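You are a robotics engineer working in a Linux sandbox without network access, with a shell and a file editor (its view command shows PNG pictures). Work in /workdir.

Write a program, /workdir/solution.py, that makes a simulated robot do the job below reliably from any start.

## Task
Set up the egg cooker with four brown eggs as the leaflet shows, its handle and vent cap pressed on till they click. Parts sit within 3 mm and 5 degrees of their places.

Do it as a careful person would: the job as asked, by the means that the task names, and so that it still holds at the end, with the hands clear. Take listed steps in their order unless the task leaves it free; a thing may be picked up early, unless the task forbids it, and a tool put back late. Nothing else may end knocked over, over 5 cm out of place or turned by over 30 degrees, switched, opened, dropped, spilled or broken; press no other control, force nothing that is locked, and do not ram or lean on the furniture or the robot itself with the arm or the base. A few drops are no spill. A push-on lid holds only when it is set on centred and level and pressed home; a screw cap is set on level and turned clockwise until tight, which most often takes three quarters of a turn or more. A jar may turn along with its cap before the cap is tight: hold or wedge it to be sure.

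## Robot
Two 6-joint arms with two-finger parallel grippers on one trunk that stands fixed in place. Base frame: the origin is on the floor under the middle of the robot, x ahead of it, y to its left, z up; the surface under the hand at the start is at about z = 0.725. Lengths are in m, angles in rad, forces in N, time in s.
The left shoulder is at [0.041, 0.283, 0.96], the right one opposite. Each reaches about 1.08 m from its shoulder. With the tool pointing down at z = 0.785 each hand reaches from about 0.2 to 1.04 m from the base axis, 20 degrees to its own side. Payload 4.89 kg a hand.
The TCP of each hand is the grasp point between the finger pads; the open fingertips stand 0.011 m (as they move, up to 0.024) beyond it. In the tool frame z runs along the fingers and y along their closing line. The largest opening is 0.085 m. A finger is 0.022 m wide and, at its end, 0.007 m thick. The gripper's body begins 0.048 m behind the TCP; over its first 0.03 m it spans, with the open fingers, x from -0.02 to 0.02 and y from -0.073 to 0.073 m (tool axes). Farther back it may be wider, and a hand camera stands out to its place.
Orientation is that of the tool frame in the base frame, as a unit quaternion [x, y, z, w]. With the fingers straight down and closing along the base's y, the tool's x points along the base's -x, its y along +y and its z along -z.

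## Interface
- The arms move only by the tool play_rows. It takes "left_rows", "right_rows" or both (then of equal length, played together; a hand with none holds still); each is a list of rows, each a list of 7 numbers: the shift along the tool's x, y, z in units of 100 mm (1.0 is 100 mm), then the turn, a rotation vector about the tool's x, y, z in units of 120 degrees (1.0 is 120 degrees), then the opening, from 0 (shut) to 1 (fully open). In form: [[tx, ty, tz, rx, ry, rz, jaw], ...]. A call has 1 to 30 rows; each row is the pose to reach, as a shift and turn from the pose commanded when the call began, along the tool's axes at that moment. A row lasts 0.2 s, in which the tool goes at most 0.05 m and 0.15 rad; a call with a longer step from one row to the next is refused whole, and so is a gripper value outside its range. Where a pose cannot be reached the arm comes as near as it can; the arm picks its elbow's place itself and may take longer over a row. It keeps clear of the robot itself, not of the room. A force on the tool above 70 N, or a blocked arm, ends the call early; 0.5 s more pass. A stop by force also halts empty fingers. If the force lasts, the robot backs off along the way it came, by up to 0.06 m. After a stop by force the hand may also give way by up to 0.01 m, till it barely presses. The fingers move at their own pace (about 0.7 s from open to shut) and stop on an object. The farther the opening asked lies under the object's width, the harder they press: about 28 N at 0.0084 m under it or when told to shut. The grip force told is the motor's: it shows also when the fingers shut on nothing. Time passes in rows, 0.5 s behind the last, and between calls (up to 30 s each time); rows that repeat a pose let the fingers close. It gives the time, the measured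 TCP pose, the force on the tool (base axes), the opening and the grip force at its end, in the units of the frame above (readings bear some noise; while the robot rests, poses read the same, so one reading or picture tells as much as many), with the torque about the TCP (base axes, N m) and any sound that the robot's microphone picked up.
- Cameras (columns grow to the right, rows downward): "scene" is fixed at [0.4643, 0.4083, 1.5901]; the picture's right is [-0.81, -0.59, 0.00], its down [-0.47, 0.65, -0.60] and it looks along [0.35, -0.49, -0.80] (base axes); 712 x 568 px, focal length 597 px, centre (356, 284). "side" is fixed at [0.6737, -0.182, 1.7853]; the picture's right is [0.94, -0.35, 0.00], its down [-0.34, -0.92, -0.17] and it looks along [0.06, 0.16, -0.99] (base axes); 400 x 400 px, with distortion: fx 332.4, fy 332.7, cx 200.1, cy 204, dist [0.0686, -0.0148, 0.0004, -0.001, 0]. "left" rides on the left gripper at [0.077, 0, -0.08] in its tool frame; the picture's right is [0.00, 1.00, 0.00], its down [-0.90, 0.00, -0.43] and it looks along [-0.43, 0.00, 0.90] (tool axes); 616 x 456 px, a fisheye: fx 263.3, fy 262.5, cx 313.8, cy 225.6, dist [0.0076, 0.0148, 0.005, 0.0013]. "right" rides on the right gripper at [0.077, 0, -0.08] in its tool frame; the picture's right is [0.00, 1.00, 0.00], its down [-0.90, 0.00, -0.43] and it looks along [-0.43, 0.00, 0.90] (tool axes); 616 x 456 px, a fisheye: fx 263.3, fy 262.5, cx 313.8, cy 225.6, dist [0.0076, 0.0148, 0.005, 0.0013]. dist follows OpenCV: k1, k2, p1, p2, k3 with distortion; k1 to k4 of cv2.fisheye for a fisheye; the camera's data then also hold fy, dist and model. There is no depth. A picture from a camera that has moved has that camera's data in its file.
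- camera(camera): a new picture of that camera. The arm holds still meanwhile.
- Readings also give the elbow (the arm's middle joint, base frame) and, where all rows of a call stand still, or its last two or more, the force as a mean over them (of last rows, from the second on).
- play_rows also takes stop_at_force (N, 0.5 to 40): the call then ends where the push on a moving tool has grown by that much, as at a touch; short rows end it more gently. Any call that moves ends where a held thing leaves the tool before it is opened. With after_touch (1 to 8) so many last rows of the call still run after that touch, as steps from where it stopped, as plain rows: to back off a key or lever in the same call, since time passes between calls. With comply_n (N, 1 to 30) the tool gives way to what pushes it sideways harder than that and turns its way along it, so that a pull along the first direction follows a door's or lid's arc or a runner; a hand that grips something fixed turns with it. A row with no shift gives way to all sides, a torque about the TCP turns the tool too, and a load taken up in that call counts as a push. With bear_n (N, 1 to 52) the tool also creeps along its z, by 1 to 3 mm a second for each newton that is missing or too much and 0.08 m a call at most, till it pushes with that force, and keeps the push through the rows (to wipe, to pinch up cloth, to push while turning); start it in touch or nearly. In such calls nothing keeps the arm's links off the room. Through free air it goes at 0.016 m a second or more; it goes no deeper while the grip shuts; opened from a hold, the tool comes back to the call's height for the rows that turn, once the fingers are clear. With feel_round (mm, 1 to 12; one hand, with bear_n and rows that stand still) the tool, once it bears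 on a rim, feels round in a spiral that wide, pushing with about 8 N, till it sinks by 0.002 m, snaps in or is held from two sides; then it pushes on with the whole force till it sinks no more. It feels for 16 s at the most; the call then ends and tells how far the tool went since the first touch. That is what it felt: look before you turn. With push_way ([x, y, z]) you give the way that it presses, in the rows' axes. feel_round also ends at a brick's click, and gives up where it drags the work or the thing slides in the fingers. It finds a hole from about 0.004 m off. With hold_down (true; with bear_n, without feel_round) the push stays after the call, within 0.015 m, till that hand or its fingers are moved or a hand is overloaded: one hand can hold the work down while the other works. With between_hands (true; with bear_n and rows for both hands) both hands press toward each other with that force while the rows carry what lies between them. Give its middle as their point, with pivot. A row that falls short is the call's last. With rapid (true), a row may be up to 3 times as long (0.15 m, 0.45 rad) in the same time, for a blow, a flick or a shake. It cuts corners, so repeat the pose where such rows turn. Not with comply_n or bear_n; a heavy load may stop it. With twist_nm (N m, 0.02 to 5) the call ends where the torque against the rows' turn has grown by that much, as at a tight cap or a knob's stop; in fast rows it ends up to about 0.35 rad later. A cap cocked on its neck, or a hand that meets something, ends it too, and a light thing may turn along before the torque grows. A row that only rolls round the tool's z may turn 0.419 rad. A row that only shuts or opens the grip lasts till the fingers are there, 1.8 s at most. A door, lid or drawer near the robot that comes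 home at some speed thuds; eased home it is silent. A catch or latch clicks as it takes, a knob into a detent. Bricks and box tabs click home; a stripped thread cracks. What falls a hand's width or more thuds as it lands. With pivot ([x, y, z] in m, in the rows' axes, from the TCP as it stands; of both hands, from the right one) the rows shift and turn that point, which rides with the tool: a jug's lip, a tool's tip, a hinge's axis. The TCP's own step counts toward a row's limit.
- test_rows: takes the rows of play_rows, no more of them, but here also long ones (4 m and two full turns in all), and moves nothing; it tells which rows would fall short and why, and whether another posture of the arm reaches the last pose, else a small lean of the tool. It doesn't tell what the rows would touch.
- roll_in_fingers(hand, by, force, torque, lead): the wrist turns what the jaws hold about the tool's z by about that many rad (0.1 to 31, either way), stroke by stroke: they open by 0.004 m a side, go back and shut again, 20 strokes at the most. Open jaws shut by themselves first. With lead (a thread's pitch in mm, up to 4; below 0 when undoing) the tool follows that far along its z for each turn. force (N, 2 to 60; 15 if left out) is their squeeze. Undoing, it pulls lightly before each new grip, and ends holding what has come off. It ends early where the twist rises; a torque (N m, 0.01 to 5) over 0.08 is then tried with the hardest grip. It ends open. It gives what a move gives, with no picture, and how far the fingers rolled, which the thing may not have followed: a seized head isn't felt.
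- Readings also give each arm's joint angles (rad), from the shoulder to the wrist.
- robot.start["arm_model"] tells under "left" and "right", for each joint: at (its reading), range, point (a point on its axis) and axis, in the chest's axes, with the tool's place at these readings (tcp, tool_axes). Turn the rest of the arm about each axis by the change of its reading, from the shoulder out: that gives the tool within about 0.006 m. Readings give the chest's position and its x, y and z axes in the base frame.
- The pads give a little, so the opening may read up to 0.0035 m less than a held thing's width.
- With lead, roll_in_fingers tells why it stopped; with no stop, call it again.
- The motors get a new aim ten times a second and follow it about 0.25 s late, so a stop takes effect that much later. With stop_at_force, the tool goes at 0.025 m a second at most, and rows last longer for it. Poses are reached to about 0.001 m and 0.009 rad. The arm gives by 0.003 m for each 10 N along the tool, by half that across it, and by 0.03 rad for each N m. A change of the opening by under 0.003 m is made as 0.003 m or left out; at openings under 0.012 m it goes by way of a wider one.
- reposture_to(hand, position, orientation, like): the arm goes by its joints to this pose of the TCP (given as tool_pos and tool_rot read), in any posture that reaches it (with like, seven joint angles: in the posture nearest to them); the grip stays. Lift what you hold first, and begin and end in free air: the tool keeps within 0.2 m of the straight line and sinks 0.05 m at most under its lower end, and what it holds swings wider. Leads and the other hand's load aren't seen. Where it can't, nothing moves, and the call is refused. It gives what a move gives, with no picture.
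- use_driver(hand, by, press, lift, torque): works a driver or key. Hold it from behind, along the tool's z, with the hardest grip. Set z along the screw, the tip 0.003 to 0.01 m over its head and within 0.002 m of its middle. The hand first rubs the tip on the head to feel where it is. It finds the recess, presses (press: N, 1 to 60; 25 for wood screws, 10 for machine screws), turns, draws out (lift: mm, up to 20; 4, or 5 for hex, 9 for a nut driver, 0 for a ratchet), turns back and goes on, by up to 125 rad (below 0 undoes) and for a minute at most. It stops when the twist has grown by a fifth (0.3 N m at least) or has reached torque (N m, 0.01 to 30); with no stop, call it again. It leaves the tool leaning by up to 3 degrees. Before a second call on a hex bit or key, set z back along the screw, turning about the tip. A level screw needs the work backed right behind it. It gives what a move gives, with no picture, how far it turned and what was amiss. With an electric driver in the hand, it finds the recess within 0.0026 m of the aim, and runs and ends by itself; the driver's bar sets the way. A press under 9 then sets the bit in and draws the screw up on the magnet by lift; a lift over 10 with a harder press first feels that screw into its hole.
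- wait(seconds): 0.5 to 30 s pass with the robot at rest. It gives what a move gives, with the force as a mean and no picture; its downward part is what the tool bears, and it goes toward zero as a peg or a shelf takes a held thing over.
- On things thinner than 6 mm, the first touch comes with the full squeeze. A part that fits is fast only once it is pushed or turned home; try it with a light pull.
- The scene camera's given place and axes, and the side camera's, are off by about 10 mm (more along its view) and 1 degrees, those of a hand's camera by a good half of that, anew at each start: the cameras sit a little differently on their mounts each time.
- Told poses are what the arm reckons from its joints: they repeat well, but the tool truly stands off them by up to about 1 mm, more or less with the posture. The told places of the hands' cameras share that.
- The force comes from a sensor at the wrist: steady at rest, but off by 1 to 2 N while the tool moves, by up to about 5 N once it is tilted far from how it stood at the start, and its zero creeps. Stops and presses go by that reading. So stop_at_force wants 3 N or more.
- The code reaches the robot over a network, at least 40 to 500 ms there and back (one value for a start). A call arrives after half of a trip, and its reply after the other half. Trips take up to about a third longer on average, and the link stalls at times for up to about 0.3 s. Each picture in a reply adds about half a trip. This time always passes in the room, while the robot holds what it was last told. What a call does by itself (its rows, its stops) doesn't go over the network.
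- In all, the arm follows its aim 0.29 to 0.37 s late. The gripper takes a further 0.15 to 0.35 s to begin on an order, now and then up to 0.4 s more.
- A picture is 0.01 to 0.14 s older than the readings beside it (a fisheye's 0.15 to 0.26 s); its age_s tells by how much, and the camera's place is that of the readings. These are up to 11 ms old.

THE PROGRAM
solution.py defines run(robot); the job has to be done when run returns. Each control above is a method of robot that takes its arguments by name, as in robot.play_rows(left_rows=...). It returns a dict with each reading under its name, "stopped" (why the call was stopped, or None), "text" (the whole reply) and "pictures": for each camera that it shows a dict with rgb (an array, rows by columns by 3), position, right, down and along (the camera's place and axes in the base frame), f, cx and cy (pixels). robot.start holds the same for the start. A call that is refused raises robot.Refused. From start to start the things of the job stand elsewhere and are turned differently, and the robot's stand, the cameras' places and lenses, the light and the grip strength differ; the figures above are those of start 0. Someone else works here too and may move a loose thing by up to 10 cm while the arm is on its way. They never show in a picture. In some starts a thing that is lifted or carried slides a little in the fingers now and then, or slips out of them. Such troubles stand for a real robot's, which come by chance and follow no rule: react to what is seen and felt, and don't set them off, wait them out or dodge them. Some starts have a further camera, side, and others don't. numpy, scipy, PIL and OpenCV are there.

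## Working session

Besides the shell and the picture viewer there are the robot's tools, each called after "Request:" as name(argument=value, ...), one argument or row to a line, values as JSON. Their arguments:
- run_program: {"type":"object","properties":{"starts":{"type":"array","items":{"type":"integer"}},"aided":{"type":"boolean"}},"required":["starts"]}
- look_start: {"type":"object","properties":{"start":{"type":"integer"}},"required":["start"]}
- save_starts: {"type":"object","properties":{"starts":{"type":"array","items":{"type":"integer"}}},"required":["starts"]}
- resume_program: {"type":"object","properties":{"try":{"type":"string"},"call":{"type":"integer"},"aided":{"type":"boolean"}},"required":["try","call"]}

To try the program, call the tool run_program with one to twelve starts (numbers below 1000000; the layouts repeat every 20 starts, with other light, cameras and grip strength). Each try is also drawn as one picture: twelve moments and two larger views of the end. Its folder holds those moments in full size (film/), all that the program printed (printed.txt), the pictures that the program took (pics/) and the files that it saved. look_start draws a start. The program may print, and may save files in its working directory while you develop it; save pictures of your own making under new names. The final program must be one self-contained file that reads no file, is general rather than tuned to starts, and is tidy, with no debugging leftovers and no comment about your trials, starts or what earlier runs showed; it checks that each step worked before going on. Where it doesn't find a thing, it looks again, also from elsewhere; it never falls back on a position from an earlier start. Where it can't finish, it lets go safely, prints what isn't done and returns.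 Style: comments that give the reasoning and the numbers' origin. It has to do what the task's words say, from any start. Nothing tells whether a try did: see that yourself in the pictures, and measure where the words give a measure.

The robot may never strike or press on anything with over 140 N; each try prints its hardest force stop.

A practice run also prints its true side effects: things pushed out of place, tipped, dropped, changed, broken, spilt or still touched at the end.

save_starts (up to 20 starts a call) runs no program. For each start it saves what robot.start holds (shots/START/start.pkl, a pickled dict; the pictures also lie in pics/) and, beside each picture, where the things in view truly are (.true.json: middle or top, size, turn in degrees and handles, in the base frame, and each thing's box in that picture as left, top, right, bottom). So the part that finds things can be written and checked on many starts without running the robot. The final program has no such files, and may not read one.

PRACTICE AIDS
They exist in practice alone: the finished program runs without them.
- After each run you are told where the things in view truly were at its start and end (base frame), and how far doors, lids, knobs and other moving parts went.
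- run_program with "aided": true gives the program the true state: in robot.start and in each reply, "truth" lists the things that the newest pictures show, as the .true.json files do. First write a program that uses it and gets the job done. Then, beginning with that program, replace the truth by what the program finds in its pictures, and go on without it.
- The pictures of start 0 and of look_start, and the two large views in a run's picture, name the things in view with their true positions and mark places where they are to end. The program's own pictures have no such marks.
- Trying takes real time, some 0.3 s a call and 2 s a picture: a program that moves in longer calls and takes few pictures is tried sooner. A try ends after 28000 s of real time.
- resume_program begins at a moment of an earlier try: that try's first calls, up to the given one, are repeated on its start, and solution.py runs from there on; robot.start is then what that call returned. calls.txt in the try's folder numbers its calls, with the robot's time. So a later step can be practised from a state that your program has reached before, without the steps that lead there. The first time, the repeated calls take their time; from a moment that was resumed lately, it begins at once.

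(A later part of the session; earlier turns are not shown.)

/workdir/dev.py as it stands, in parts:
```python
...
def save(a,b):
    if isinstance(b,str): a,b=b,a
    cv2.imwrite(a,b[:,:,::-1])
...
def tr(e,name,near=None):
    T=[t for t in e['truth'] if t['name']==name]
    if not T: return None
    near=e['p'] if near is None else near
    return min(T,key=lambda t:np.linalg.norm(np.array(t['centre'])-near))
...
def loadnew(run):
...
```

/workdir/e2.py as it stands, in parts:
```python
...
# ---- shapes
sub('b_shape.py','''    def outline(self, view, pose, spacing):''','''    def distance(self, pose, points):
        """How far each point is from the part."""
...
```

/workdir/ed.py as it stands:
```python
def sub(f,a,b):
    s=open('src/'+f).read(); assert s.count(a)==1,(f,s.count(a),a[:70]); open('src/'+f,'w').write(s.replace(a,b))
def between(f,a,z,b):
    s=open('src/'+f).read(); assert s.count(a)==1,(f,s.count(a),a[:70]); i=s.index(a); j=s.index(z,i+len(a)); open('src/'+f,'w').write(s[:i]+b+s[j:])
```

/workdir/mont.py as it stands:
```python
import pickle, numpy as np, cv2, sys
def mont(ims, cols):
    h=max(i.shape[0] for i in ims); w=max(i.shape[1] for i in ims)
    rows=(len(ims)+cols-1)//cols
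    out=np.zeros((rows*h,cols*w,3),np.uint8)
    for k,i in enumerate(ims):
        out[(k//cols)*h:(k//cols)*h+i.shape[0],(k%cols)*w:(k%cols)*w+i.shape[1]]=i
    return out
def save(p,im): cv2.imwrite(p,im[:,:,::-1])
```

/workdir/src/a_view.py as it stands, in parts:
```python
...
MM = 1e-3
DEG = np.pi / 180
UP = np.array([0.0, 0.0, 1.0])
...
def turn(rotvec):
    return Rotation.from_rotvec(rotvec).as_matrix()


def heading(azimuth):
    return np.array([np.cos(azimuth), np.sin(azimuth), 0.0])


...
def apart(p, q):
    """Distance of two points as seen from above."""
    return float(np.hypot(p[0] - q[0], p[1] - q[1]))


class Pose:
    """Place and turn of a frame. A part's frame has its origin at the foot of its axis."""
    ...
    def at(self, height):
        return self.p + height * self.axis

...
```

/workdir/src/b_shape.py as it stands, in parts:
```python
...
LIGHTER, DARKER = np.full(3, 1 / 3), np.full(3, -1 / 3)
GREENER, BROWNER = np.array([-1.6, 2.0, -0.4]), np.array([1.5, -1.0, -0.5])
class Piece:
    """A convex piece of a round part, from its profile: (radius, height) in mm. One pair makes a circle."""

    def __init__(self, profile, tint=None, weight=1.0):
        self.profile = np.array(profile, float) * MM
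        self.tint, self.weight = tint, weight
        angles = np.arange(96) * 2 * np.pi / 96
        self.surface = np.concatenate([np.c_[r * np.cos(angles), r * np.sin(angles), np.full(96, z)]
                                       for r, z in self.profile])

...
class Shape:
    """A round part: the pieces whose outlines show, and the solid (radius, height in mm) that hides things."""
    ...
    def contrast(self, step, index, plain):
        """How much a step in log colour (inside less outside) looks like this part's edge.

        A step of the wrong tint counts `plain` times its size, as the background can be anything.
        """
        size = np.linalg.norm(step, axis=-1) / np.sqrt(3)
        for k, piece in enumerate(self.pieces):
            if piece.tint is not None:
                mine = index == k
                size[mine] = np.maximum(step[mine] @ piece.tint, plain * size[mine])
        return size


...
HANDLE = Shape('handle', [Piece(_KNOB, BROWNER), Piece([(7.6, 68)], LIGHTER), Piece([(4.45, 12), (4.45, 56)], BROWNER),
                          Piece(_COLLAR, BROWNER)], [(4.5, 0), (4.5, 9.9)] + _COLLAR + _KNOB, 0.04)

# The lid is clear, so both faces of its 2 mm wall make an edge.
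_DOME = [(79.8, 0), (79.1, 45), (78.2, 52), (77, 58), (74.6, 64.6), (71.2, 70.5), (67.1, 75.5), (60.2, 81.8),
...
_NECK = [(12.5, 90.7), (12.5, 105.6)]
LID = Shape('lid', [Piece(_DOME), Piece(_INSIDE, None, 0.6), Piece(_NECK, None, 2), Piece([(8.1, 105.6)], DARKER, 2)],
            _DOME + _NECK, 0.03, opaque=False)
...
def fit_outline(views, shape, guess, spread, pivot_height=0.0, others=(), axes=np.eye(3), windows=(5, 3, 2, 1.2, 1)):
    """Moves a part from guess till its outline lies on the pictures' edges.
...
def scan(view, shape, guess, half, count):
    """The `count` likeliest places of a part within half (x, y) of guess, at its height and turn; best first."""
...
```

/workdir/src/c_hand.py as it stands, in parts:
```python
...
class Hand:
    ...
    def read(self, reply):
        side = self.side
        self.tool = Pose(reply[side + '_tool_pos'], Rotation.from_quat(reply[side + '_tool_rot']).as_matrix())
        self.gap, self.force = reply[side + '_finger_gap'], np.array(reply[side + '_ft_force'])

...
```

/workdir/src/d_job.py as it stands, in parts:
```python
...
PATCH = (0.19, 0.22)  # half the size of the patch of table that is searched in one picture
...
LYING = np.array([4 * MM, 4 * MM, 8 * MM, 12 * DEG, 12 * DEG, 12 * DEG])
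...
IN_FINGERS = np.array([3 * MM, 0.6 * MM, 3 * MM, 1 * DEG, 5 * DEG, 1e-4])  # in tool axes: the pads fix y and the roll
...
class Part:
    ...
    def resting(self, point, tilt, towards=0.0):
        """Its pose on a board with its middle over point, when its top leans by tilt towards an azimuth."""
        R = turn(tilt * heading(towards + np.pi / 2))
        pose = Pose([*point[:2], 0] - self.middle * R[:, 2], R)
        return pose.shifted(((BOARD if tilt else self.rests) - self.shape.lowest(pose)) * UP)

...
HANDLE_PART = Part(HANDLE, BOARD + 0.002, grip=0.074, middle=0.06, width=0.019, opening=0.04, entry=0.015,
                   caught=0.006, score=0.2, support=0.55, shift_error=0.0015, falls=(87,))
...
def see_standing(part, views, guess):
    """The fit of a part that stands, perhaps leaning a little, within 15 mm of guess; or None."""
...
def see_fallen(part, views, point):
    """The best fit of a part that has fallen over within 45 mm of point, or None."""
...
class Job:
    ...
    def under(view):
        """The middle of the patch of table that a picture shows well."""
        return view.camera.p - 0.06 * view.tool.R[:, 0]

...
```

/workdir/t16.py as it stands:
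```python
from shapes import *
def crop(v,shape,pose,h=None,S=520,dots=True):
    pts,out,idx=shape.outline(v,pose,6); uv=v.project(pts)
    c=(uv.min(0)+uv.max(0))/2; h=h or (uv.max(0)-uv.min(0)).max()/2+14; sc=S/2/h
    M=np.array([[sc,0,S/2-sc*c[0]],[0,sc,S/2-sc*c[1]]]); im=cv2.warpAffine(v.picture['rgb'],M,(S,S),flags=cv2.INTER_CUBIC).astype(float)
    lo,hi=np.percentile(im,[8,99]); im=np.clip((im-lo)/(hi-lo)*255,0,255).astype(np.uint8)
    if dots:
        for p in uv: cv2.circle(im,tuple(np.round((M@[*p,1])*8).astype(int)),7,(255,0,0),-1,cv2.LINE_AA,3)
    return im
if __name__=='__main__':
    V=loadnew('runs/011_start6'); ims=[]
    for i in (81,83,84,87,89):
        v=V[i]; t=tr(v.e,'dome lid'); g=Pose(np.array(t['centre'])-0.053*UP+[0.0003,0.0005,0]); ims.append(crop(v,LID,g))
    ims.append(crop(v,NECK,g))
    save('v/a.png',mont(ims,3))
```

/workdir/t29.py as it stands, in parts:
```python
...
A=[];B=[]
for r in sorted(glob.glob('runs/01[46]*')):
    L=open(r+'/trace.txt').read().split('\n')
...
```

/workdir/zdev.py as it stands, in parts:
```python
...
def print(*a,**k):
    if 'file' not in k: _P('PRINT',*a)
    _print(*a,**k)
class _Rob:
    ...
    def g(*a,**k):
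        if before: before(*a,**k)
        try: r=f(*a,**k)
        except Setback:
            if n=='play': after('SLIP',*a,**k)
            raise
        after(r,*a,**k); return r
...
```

Request:
run_program(
  starts=[1,2,3],
  aided=true,
)

```text
start 1: the program ran to its end; ended at 954 s after 533 calls; force stops 0; side effects: none; picture: runs/017_start1/film.png
truly, at the start (base frame, m): egg cooker base middle [0.818, -0.038, 0.757], turned -86.0 degrees; egg rack middle [0.881, 0.205, 0.745], turned -97.0 degrees; brown egg middle [0.695, 0.275, 0.767], turned -97.0 degrees; brown egg middle [0.77, 0.266, 0.767], turned -97.0 degrees; brown egg middle [0.687, 0.2, 0.767], turned -97.0 degrees; brown egg middle [0.761, 0.191, 0.767], turned -97.0 degrees; dome lid middle [0.826, -0.293, 0.786], turned -96.0 degrees; rack handle middle [0.678, -0.217, 0.769], turned -96.0 degrees; steam vent cap middle [0.667, -0.326, 0.745], turned -96.0 degrees; grey prep board middle [0.766, -0.286, 0.735], turned -96.0 degrees; white prep board middle [0.808, 0.224, 0.741], turned -97.0 degrees
truly, at the end (base frame, m): egg cooker base middle [0.789, -0.032, 0.757], turned -84.0 degrees; egg rack middle [0.789, -0.032, 0.787], turned -84.0 degrees; brown egg middle [0.695, 0.275, 0.767], turned -97.0 degrees; brown egg middle [0.77, 0.266, 0.767], turned -97.0 degrees; brown egg middle [0.687, 0.2, 0.767], turned -97.0 degrees; brown egg middle [0.761, 0.191, 0.767], turned -97.0 degrees; dome lid middle [0.826, -0.293, 0.786], turned -96.0 degrees; rack handle middle [0.707, -0.143, 0.733], turned 41.0 degrees; steam vent cap middle [0.667, -0.326, 0.745], turned -96.0 degrees; grey prep board middle [0.766, -0.286, 0.735], turned -96.0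 degrees; white prep board middle [0.808, 0.224, 0.741], turned -97.0 degrees; yellow beaker middle [0.885, -0.55, 0.769], turned -90.0 degrees
handle into the rack: dropped on purpose
The handle has fallen over.
handle into the rack: a finger touched something beside the handle
The handle has fallen over.
handle into the rack: a finger touched something beside the handle
The handle has fallen over.
handle into the rack: a finger touched something beside the handle
The handle has fallen over.
handle into the rack: a finger touched something beside the handle
The handle has fallen over.
handle into the rack: a finger touched something beside the handle
The handle has fallen over.
handle into the rack: a finger touched something beside the handle
The handle has fallen over.
handle into the rack: a finger touched something beside the handle
Stopped: too many setbacks. Not done: handle into the rack, egg 1 into its cup, egg 2 into its cup, egg 3 into its cup, egg 4 into its cup, rack centred, lid onto the base, vent cap onto the lid

start 2: the program ran to its end; ended at 1214 s after 593 calls; force stops 0; side effects: none; picture: runs/017_start2/film.png
truly, at the start (base frame, m): egg cooker base middle [0.851, -0.067, 0.757], turned -111.0 degrees; egg rack middle [0.825, 0.172, 0.745], turned -88.0 degrees; brown egg middle [0.631, 0.213, 0.767], turned -88.0 degrees; brown egg middle [0.705, 0.215, 0.767], turned -88.0 degrees; brown egg middle [0.633, 0.138, 0.767], turned -88.0 degrees; brown egg middle [0.708, 0.14, 0.767], turned -88.0 degrees; dome lid middle [0.823, -0.308, 0.786], turned -91.0 degrees; rack handle middle [0.669, -0.245, 0.769], turned -91.0 degrees; steam vent cap middle [0.667, -0.355, 0.745], turned -91.0 degrees; grey prep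 board middle [0.763, -0.307, 0.735], turned -91.0 degrees; white prep board middle [0.749, 0.179, 0.741], turned -88.0 degrees
truly, at the end (base frame, m): egg cooker base middle [0.764, -0.073, 0.757], turned -116.0 degrees; egg rack middle [0.764, -0.072, 0.787], turned -116.0 degrees; brown egg middle [0.631, 0.213, 0.767], turned -88.0 degrees; brown egg middle [0.705, 0.215, 0.767], turned -88.0 degrees; brown egg middle [0.633, 0.138, 0.767], turned -88.0 degrees; brown egg middle [0.708, 0.14, 0.767], turned -88.0 degrees; dome lid middle [0.823, -0.308, 0.786], turned -91.0 degrees; rack handle middle [0.689, -0.2, 0.741], turned -95.0 degrees; steam vent cap middle [0.667, -0.355, 0.745], turned -91.0 degrees; grey prep board middle [0.763, -0.307, 0.735], turned -91.0 degrees; white prep board middle [0.749, 0.179, 0.741], turned -88.0 degrees; yellow beaker middle [0.885, -0.55, 0.769], turned -90.0 degrees
handle into the rack: dropped on purpose
The handle has fallen over.
handle into the rack: the handle is no longer where it was seen
Stopped: the handle can't be found. Not done: handle into the rack, egg 1 into its cup, egg 2 into its cup, egg 3 into its cup, egg 4 into its cup, rack centred, lid onto the base, vent cap onto the lid

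start 3: the program ran to its end; ended at 577 s after 398 calls; force stops 0; side effects: none; picture: runs/017_start3/film.png
truly, at the start (base frame, m): egg cooker base middle [0.821, -0.061, 0.757], turned -79.0 degrees; egg rack middle [0.893, 0.183, 0.745], turned -91.0 degrees; brown egg middle [0.702, 0.235, 0.767], turned -91.0 degrees; brown egg middle [0.777, 0.233, 0.767], turned -91.0 degrees; brown egg middle [0.7, 0.16, 0.767], turned -91.0 degrees; brown egg middle [0.775, 0.158, 0.767], turned -91.0 degrees; dome lid middle [0.889, -0.308, 0.786], turned -89.0 degrees; rack handle middle [0.734, -0.25, 0.769], turned -89.0 degrees; steam vent cap middle [0.735, -0.36, 0.745], turned -89.0 degrees; grey prep board middle [0.829, -0.309, 0.735], turned -89.0 degrees; white prep board middle [0.818, 0.195, 0.741], turned -91.0 degrees
truly, at the end (base frame, m): egg cooker base middle [0.769, -0.062, 0.757], turned -81.0 degrees; egg rack middle [0.769, -0.062, 0.787], turned -80.0 degrees; brown egg middle [0.702, 0.235, 0.767], turned -91.0 degrees; brown egg middle [0.777, 0.233, 0.767], turned -91.0 degrees; brown egg middle [0.7, 0.16, 0.767], turned -91.0 degrees; brown egg middle [0.775, 0.158, 0.767], turned -91.0 degrees; dome lid middle [0.894, -0.312, 0.786], turned -89.0 degrees; rack handle middle [0.761, -0.232, 0.747], turned -68.0 degrees; steam vent cap middle [0.74, -0.364, 0.745], turned -89.0 degrees; grey prep board middle [0.834, -0.313, 0.735], turned -89.0 degrees; white prep board middle [0.818, 0.195, 0.741], turned -91.0 degrees; yellow beaker middle [0.885, -0.55, 0.769], turned -90.0 degrees
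handle into the rack: dropped on purpose
The handle has fallen over.
handle into the rack: the fingers shut at 22 mm, which is not the width of the handle
The handle has fallen over.
handle into the rack: the fingers shut at 23 mm, which is not the width of the handle
The handle has fallen over.
handle into the rack: the handle doesn't go into its place
The handle has fallen over.
handle into the rack: the fingers shut at 22 mm, which is not the width of the handle
The handle has fallen over.
handle into the rack: the fingers shut at 23 mm, which is not the width of the handle
The handle has fallen over.
handle into the rack: the fingers shut at 23 mm, which is not the width of the handle
The handle has fallen over.
handle into the rack: there is no room to turn the handle
Stopped: too many setbacks. Not done: handle into the rack, egg 1 into its cup, egg 2 into its cup, egg 3 into its cup, egg 4 into its cup, rack centred, lid onto the base, vent cap onto the lid
```

```bash
cd /workdir; for s in 1 2 3; do echo "== $s"; sed -n '/DROP/,$p' runs/017_start$s/trace.txt | grep -E 'FALLEN|CLOSE_IN|GRIPPED|STOP|PRINT|SPOT|HOLD|FCAND|DROP|play . 1 ' | sed -E 's/ +/ /g; s/\{.*\}//' | cut -c1-150 | head -$([ $s = 3 ] && echo 32 || echo 16); done
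```

```text
== 1
 125.5 DROP handle [735 -162 919]
 127.0 play r 1 [734.3 -162.2 918.5] e [-0.3 -0.0 -0.0] F [-0.4 0.1 -0.8] gap 40.0 ['heard: thud']
 130.1 PRINT handle into the rack: dropped on purpose
 131.5 play r 1 [734.8 -162.4 918.8] e [0.2 -0.1 0.2] F [0.2 0.3 0.0] gap 50.0 
 144.1 FALLEN handle [27, 28, 29] None
 160.4 FALLEN handle [30, 31, 32] sup 0.73 close 0.55 [730.6 -169.3 730.2] tilt 84.6 to 131.0| err[1.4 -0.7 0.4] ttilt 87 tyaw 131
 160.4 PRINT The handle has fallen over.
 171.6 SPOT 34 [740 -230 733]
 171.6 CLOSE_IN handle yaw 131 lean 0 clear -3
 187.8 play r 9 [691.6 -124.8 768.6] e [0.3 -0.9 18.5] F [-0.1 -0.3 0.3] gap 39.6  STOP 
 187.8 PRINT handle into the rack: a finger touched something beside the handle
 189.6 play r 1 [691.2 -124.8 769.2] e [-0.4 0.0 0.6] F [-0.6 -0.8 1.8] gap 49.6 
 208.9 FALLEN handle [37, 38, 39] None
 222.0 FALLEN handle [40, 41, 42] None
 237.5 FALLEN handle [43, 44, 45] None
 252.7 FALLEN handle [46, 47, 48] None
== 2
 126.3 DROP handle [714 -205 919]
 128.0 play r 1 [714.1 -205.4 919.0] e [-0.2 -0.0 0.2] F [0.1 -0.6 0.8] gap 40.0 ['heard: thud']
 129.7 PRINT handle into the rack: dropped on purpose
 131.2 play r 1 [714.1 -205.7 918.4] e [-0.1 -0.2 -0.3] F [-0.9 0.1 0.6] gap 49.9 
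 143.7 FALLEN handle [27, 28, 29] None
 160.0 FALLEN handle [30, 31, 32] None
 176.1 FALLEN handle [33, 34, 35] None
 192.8 FALLEN handle [36, 37, 38] None
 211.3 FALLEN handle [40, 41, 42] None
 226.6 FALLEN handle [43, 44, 45] None
 241.4 FALLEN handle [46, 47, 48] sup 0.60 close 0.42 [724.6 -206.3 747.5] tilt 98.6 to 171.9| err[2.4 -1.6 1.4] ttilt 87 tyaw -5
 241.4 PRINT The handle has fallen over.
 251.2 SPOT 50 [742 -362 733]
 251.2 CLOSE_IN handle yaw 172 lean 45 clear 44
 265.9 PRINT handle into the rack: the handle is no longer where it was seen
 267.7 play r 1 [632.5 -193.0 780.3] e [0.5 0.0 -0.1] F [0.7 -0.5 1.5] gap 50.4 
== 3
 112.4 DROP handle [771 -205 919]
 113.9 play r 1 [770.8 -205.1 919.5] e [-0.5 0.2 0.6] F [-0.5 -0.2 -1.2] gap 40.3 ['heard: thud']
 115.4 PRINT handle into the rack: dropped on purpose
 116.7 play r 1 [771.1 -205.0 918.5] e [0.0 0.1 -0.4] F [-0.2 0.5 -0.4] gap 50.6 
 127.8 FALLEN handle [27, 28, 29] sup 0.84 close 0.69 [779.5 -204.1 736.4] tilt 71.5 to -132.3| err[0.8 -1.0 0.2] ttilt 71 tyaw 35
 127.8 PRINT The handle has fallen over.
 137.4 SPOT 31 [808 -364 733]
 137.4 CLOSE_IN handle yaw -132 lean 45 clear 46
 154.3 play r 1 [733.9 -252.5 764.4] e [-0.4 0.7 0.0] F [-1.5 1.0 -2.4] gap 22.1 
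 154.3 PRINT handle into the rack: the fingers shut at 22 mm, which is not the width of the handle
 155.7 play r 1 [734.1 -253.1 764.4] e [-0.0 -0.1 0.0] F [-2.0 -1.7 -2.8] gap 32.3 
 175.7 FALLEN handle [35, 36, 37] sup 0.84 close 0.67 [780.2 -204.9 737.1] tilt 71.8 to -132.4| err[0.4 -0.7 0.8] ttilt 72 tyaw 36
 175.7 PRINT The handle has fallen over.
 185.4 SPOT 39 [808 -364 733]
 185.4 CLOSE_IN handle yaw -132 lean 30 clear 41
 201.5 play r 1 [736.5 -251.4 766.6] e [-0.3 0.5 -0.3] F [-2.8 0.9 -1.1] gap 23.0 
 201.5 PRINT handle into the rack: the fingers shut at 23 mm, which is not the width of the handle
 202.8 play r 1 [736.4 -252.3 766.6] e [-0.3 -0.6 -0.2] F [-1.0 -1.1 -1.8] gap 32.6 
 222.2 FALLEN handle [43, 44, 45] sup 0.84 close 0.66 [781.6 -205.6 736.3] tilt 71.5 to -132.4| err[0.9 -0.4 0.0] ttilt 72 tyaw 36
 222.2 PRINT The handle has fallen over.
 231.6 SPOT 47 [810 -366 733]
 231.6 CLOSE_IN handle yaw -132 lean 15 clear 33
 247.0 play r 1 [740.1 -250.2 770.6] e [0.0 0.2 2.8] F [-2.8 1.2 4.5] gap 18.9 
 247.0 GRIPPED handle lean 56
 256.3 HOLD handle [47.7 0.7 52.2] tilt 125.9 to -179.7 | err[2.4 -0.2 -0.3] ttilt 1 tyaw 130
 259.9 HOLD handle [45.5 0.6 54.5] tilt 128.7 to -179.6 | err[5.1 0.3 -0.2] ttilt 2 tyaw 130
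 262.6 play r 10 [754.5 -62.0 867.8] e [-0.4 0.2 14.1] F [-1.2 -0.8 -2.1] gap 18.9  STOP 
 262.6 HOLD handle [44.8 0.7 55.0] tilt 131.3 to -179.3 | err[4.0 0.2 -0.6] ttilt 4 tyaw 130
 265.9 HOLD handle [45.9 0.7 53.8] tilt 131.3 to -179.3 | err[2.2 0.1 -0.5] ttilt 7 tyaw 130
 269.6 HOLD handle [45.9 0.7 53.8] tilt 131.3 to -179.3 | err[2.0 0.1 -0.8] ttilt 7 tyaw 130
 272.6 play r 10 [758.7 -61.0 868.2] e [0.1 0.3 14.0] F [-0.8 -1.1 -2.4] gap 18.9  STOP 
 272.6 HOLD handle [45.9 0.7 53.8] tilt 131.3 to -179.3 | err[2.1 -0.1 -0.8] ttilt 7 tyaw 130
```

```bash
cd /workdir; cat > vw.py <<'E'
# vw.py run:i,j,k ... : montage of a run's pictures
exec(open('dev.py').read())
ims=[]
for a in sys.argv[1:]:
    r,ids=a.split(':'); V=loadnew('runs/'+r)
    for i in ids.split(','):
        im=V[int(i)].picture['rgb'].copy(); im=cv2.resize(im[:,40:-40],None,fx=0.75,fy=0.75,interpolation=cv2.INTER_AREA); cv2.putText(im,r[4:]+' '+i,(5,15),0,0.5,(255,255,0)); ims.append(im)
save('v/a.png',mont(ims,min(len(ims),3)))
E
sed -n '/DROP/,$p' runs/017_start3/trace.txt | grep -E 'look|HOLD|GRIPPED|fingers shut' | cut -c1-60 | sed -n '7,8p;26,34p'; sed -n '/DROP/,$p' runs/017_start2/trace.txt | grep -E 'scan|look' | head -5 | cut -c1-150;  python3 vw.py 017_start1:31,34,35 017_start2:26,47,51 017_start3:28,32,33
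```

```text
 150.0   look #32 call 101 right [718.0 -271.4 790.2] yaw -1
 152.7   look #33 call 103 right [734.4 -253.3 764.0] yaw -1
 245.6   look #49 call 163 right [740.3 -250.4 767.9] yaw -1
 247.0   GRIPPED handle lean 56
 256.3   look #50 call 168 right [753.7 -61.7 935.4] yaw 0
 256.3   HOLD handle [47.7 0.7 52.2] tilt 125.9 to -179.7 | 
 259.9   look #51 call 170 right [754.2 -61.9 872.7] yaw -0
 259.9   HOLD handle [45.5 0.6 54.5] tilt 128.7 to -179.6 | 
 262.6   look #52 call 173 right [754.5 -62.0 867.8] yaw -0
 262.6   HOLD handle [44.8 0.7 55.0] tilt 131.3 to -179.3 | 
 265.9   look #53 call 176 right [758.0 -61.8 938.5] yaw -0
 132.7   look #26 call 81 right [669.9 -246.2 925.4] yaw -0
 132.7     scan handle 26 [722 -198]0.26 [780 -200]0.24 [678 -198]0.23 [752 -198]0.23 [802 -200]0.23
 138.3   look #27 call 84 right [721.8 -197.2 859.0] yaw -46
 140.9   look #28 call 86 right [721.8 -197.8 859.3] yaw 0
 140.9     scan handle 28 [710 -190]0.19 [734 -192]0.16
```

View /workdir/v/a.png

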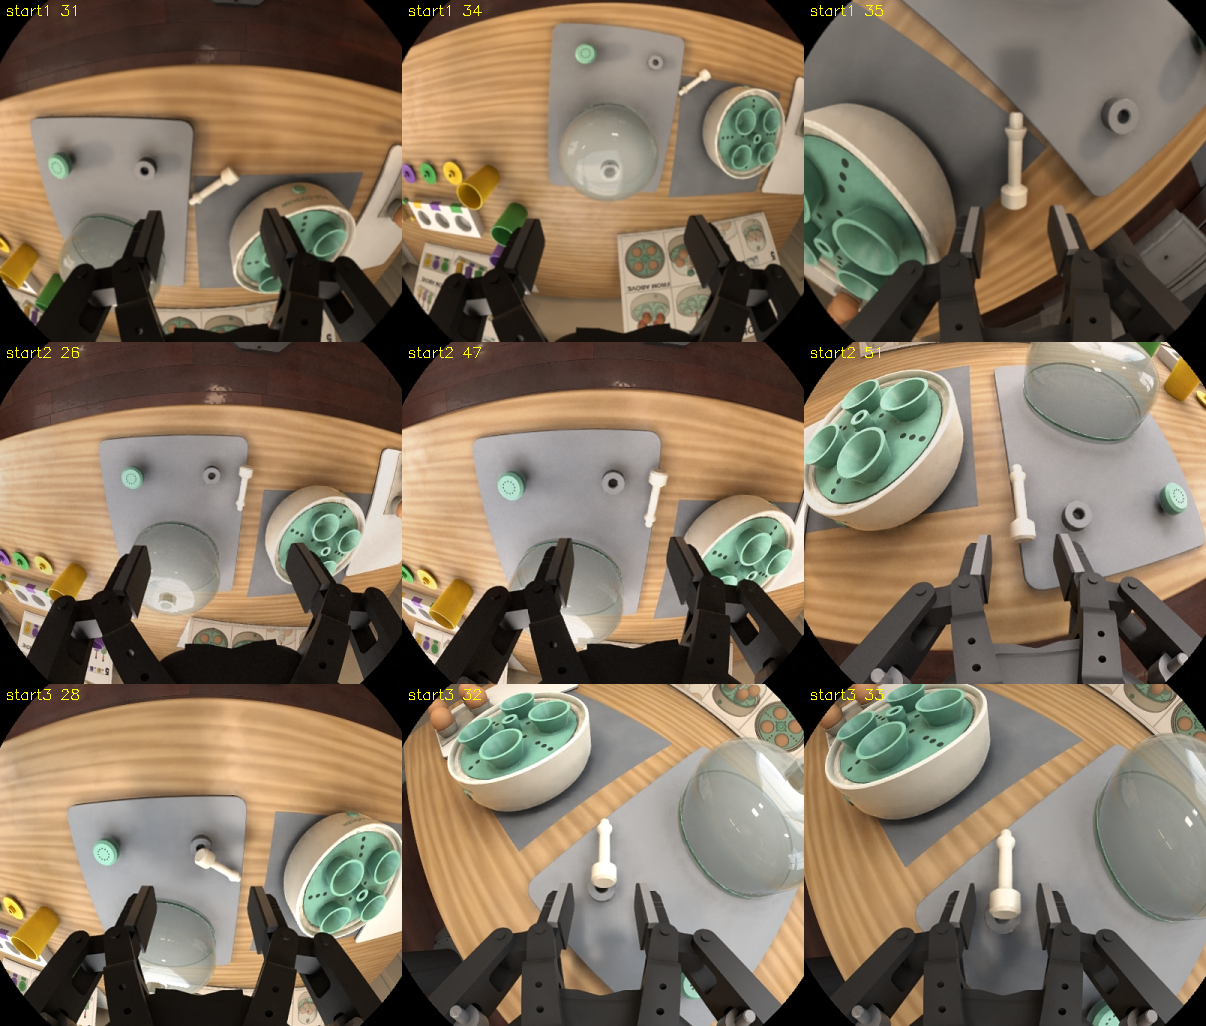

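```bash
cd /workdir; cat > t31.py <<'E'
exec(open('dev.py').read())
exec(open('t16.py').read().split('\n',1)[1].split("if __name__")[0])
ims=[]
V=loadnew('runs/017_start3')
T=open('runs/017_start3/trace.txt').read()
for i in (50,51,52):
    v=V[i]; t=tr(v.e,'rack handle'); print(t)
    m=re.search(r'look #%d .*?HOLD handle \[([^\]]*)\] tilt ([\d.]+)'%i,T,re.S); p=np.array(m.group(1).split(),float)*MM; a=float(m.group(2))*DEG
    ims.append(crop(v,HANDLE,v.tool@Pose(p,turn([0,-a,0])),h=100,S=400))
V=loadnew('runs/017_start1'); vs=[V[i] for i in (30,31,32)]
f=see_fallen(HANDLE_PART,vs,np.array([.69,-.125,0])); ims+=[crop(v,HANDLE,f.pose,S=400) for v in (vs[1],V[35])]
V=loadnew('runs/017_start3'); vs=[V[i] for i in (27,28,29)]
f=see_fallen(HANDLE_PART,vs,np.array([.74,-.245,0])); ims+=[crop(V[33],HANDLE,f.pose,S=400)]
save('v/a.png',mont(ims,3))
E
python3 t31.py
```

```text
{'name': 'rack handle', 'centre': [0.767, -0.061, 0.901], 'size': [0.019, 0.019, 0.068], 'yaw': 40.0, 'tilt': 1, 'foot_top_z': [0.867, 0.935]}
{'name': 'rack handle', 'centre': [0.765, -0.062, 0.838], 'size': [0.019, 0.019, 0.068], 'yaw': 40.0, 'tilt': 2, 'foot_top_z': [0.804, 0.873]}
{'name': 'rack handle', 'centre': [0.764, -0.062, 0.833], 'size': [0.019, 0.019, 0.068], 'yaw': 40.0, 'tilt': 4, 'foot_top_z': [0.798, 0.868]}
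```

View /workdir/v/a.png

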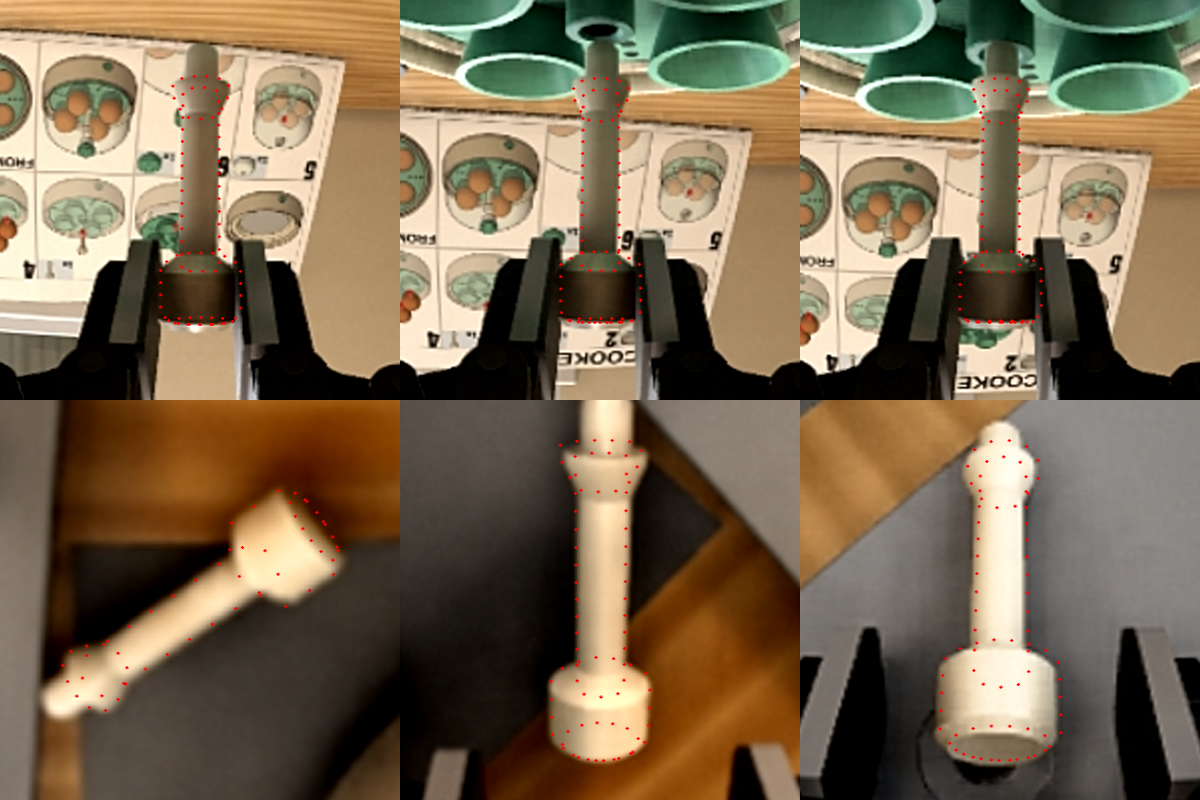

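```bash
cd /workdir; cat > t32.py <<'E'
exec(open('dev.py').read())
exec(open('t16.py').read().split('\n',1)[1].split("if __name__")[0])
def mk(q,tint=LIGHTER):
    pr,pc,c0,c1,c2,cr,k0,k1,k2,kr,sr=q
    PIN=[(pr-pc,0),(pr,pc+1e-3),(pr,c0)]; COL=[(cr,c0),(cr,c1),(sr,c2)]; KN=[(sr,k0),(9.46,k1),(9.46,k2),(kr,68)]
    return Shape('handle',[Piece(KN,tint),Piece([(sr,c1),(sr,56)],tint),Piece(COL,tint),Piece(PIN,tint)],PIN[:2]+[(pr,c0-.1)]+COL+KN,0.04)
q=np.array([4.2,0.8,11,13,19,7,51.8,54.7,65.9,7.6,4.45])
D=[]
for r,ids,tilt,az in (('017_start1',(30,31,32,35),87,131),('017_start3',(27,28,29,32,33),71.5,-132.3),('017_start2',(46,47,48,51),87,175)):
    V=loadnew('runs/'+r); vs=[V[i] for i in ids]; c=np.array(tr(vs[1].e,'rack handle')['centre']); R=turn(tilt*DEG*heading(az*DEG+np.pi/2)); p=Pose(c-0.034*R[:,2],R)
    f=fit_outline(vs,mk(q),p,LYING/4,0.034); D.append([vs,f.pose,c]); print(f.support,f.closeness,f.pose.tilt/DEG,(f.pose.at(.034)-c)*1e3)
def sc(q):
    S=mk(q); return np.mean([fit_outline(vs,S,p,LYING/4,0.034,windows=(1.5,)).closeness for vs,p,c in D])
b=sc(q)
for st in (1,1,0.5,0.5,0.25):
    for k in range(len(q)):
        for d in (st,-st):
            t=q.copy(); t[k]+=d*(0.4 if k in (0,5,10) else 1)
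            if t[1]<0 or t[3]<t[2]+.1 or t[8]>67.9: continue
            s=sc(t)
            if s>b: b,q=s,t; break
    for d in D: d[1]=fit_outline(d[0],mk(q),d[1],LYING/4,0.034,windows=(2,1)).pose
    b=sc(q); print(q,round(b,3))
for vs,p,c in D: print(p.tilt/DEG,(p.at(.034)-c)*1e3)
save('v/a.png',mont([crop(vs[-1],mk(q),p,S=400) for vs,p,c in D],3))
E
time python3 t32.py
```

```text
0.7951692447214417 0.615773864566987 86.8286009435703 [ 0.85 -0.68  1.23]
0.8129796500170473 0.5505299311041316 71.93416948107347 [-0.12 -1.2   1.52]
0.7782761758547312 0.5453067522141801 86.65347655113538 [ 0.21 -1.41  1.29]
[ 3.8   1.8  11.   12.   18.    7.   50.8  55.7  64.9   7.6   4.45] 0.609
[ 3.8   1.8  11.   12.   18.    7.   50.8  55.7  64.9   7.6   4.45] 0.611
[ 4.    2.3  10.5  12.   18.    6.8  50.8  55.2  65.4   7.6   4.25] 0.635
[ 4.    2.3  10.5  12.   18.5   6.8  50.8  55.2  64.9   7.6   4.25] 0.639
[ 4.1   2.3  10.5  12.   18.5   6.7  50.8  55.45 64.9   7.6   4.35] 0.644
87.65851394627951 [ 0.76 -0.5   1.2 ]
71.51224200887532 [-0.19 -1.22  1.84]
86.92365013223099 [ 0.   -1.43  1.53]
real	0m15.010s
user	0m14.994s
sys	0m0.204s
```

View /workdir/v/a.png

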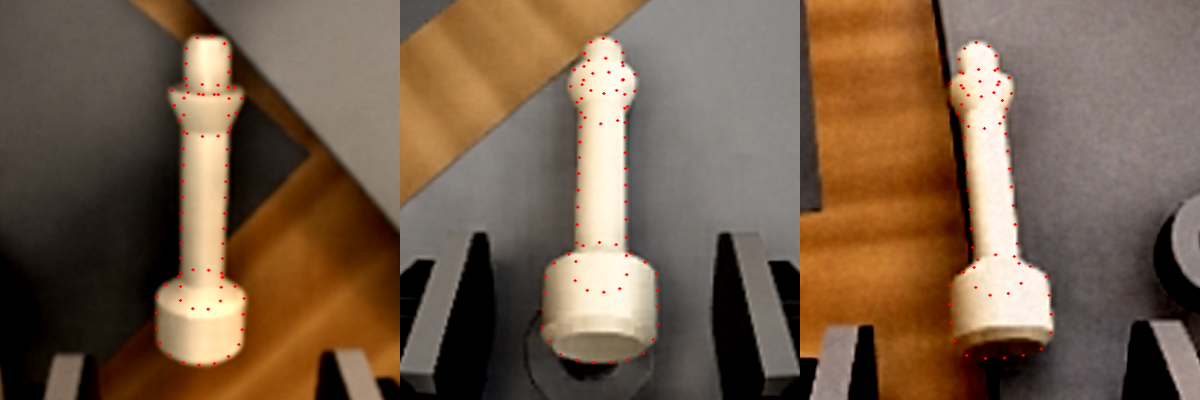

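```bash
cd /workdir; cat > e4.py <<'E'
from ed import *
f='b_shape.py'
sub(f,'''        self.tint, self.weight = tint, weight''','''        self.tints, self.weight = np.reshape(tints, (-1, 3)), weight''')
sub(f,'profile, tint=None, weight=1.0','profile, tints=(), weight=1.0')
sub(f,'''            if piece.tint is not None:
                mine = index == k
                size[mine] = np.maximum(step[mine] @ piece.tint, plain * size[mine])''','''            if len(piece.tints):
                mine = index == k
                size[mine] = np.maximum((step[mine] @ piece.tints.T).max(-1), plain * size[mine])''')
sub(f,"Piece(_INSIDE, None, 0.6), Piece(_NECK, None, 2)","Piece(_INSIDE, (), 0.6), Piece(_NECK, (), 2)")
between(f,'_KNOB = ','# The lid is clear','''_PIN = [(3, 0), (4.2, 1.5), (4.2, 10.4)]
_COLLAR = [(6.9, 10.5), (6.9, 12), (4.45, 18.3)]
_KNOB = [(4.5, 51.3), (9.46, 55.1), (9.46, 65.5), (7.6, 68)]
_CREAM = (BROWNER, LIGHTER)  # in the shade it is only browner than the board; against wood it is only lighter
HANDLE = Shape('handle', [Piece(_PIN, _CREAM, 0.6), Piece(_COLLAR, _CREAM), Piece([(4.45, 12), (4.45, 56)], _CREAM),
                          Piece(_KNOB, _CREAM), Piece([(7.6, 68)], LIGHTER)], _PIN + _COLLAR + _KNOB, 0.04)

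''')
E
python3 e4.py; cat > t33.py <<'E'
exec(open('dev.py').read())
_K = [(4.6, 51.8), (9.46, 54.7), (9.46, 65.9), (7.6, 68)]; _C = [(7, 10), (7, 12.4), (4.45, 17.5)]
OLD = Shape('handle', [Piece(_K, BROWNER), Piece([(7.6, 68)], LIGHTER), Piece([(4.45, 12), (4.45, 56)], BROWNER),Piece(_C, BROWNER)], [(4.5, 0), (4.5, 9.9)] + _C + _K, 0.04)
R={0:[],1:[]}
for r in sorted(glob.glob('runs/01[46]*')):
    T=open(r+'/trace.txt').read(); V=loadnew(r)
    i=int(re.search(r'scan handle (\d+)',T).group(1)); a,b=map(int,re.search(r'fit handle \[(\d+), (\d+)\]',T).groups())
    H=[int(x) for x in re.findall(r'fit handle \[(\d+)\]',T)]; H=sorted(set(h for h in H if V.L[h]['gap']<0.022))[:2]
    v=V[i]; vs=[V[a],V[b]]; c=np.array(tr(vs[1].e,'rack handle')['centre'])
    for k,S in enumerate((OLD,HANDLE)):
        P=replace(HANDLE_PART,shape=S)
        hits=scan(v,S,Pose([*Job.under(v)[:2],P.rests]),PATCH,6)
        good=max([s for p,s in hits if apart(p.p,c)<0.008],default=0); bad=max(s for p,s in hits if apart(p.p,c)>=0.008)
        f=see_standing(P,vs,P.resting(c+[.003,.002,0],0)); row=[good,bad,f.support,*(f.pose.at(.034)-c)*1e3] if f else [good,bad,0,9,9,9]
        h=V[H[-1]]; ch=np.array(tr(h.e,'rack handle')['centre']); g=fit_outline([h],S,Pose(ch-.034*UP),IN_FINGERS,0.06,(),h.tool.R)
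        R[k].append(row+[g.support,*(g.pose.at(.034)-ch)*1e3,g.pose.tilt/DEG])
for k in R: print(np.percentile(R[k],[0,50,100],axis=0)); print('margin',np.sort(np.array(R[k])[:,0]-np.array(R[k])[:,1]))
E
python3 t33.py
```

```text
[[ 0.31  0.26  0.69 -0.57 -1.44 -0.34  0.77 -0.92 -0.74 -1.31  0.16]
 [ 0.5   0.3   0.82  0.05 -0.15  0.58  0.84  0.2  -0.27  0.07  0.42]
 [ 0.6   0.49  0.87  0.65  0.55  1.48  0.92  0.76  0.62  1.07  1.12]]
margin [-0.02  0.03  0.07  0.09  0.1   0.12  0.15  0.18  0.2   0.2   0.22  0.22  0.25  0.27  0.29  0.3   0.32  0.33]
[[ 0.58  0.31  0.71 -0.68 -1.4   0.06  0.73 -1.33 -0.83 -1.21  0.03]
 [ 0.75  0.34  0.83 -0.03 -0.15  1.02  0.81 -0.3  -0.28  0.76  0.38]
 [ 0.83  0.47  0.88  0.57  0.56  1.75  0.93  0.42  0.61  1.79  1.51]]
margin [0.12 0.19 0.27 0.34 0.34 0.35 0.36 0.38 0.4  0.4  0.4  0.42 0.43 0.43 0.44 0.45 0.46 0.49]
```

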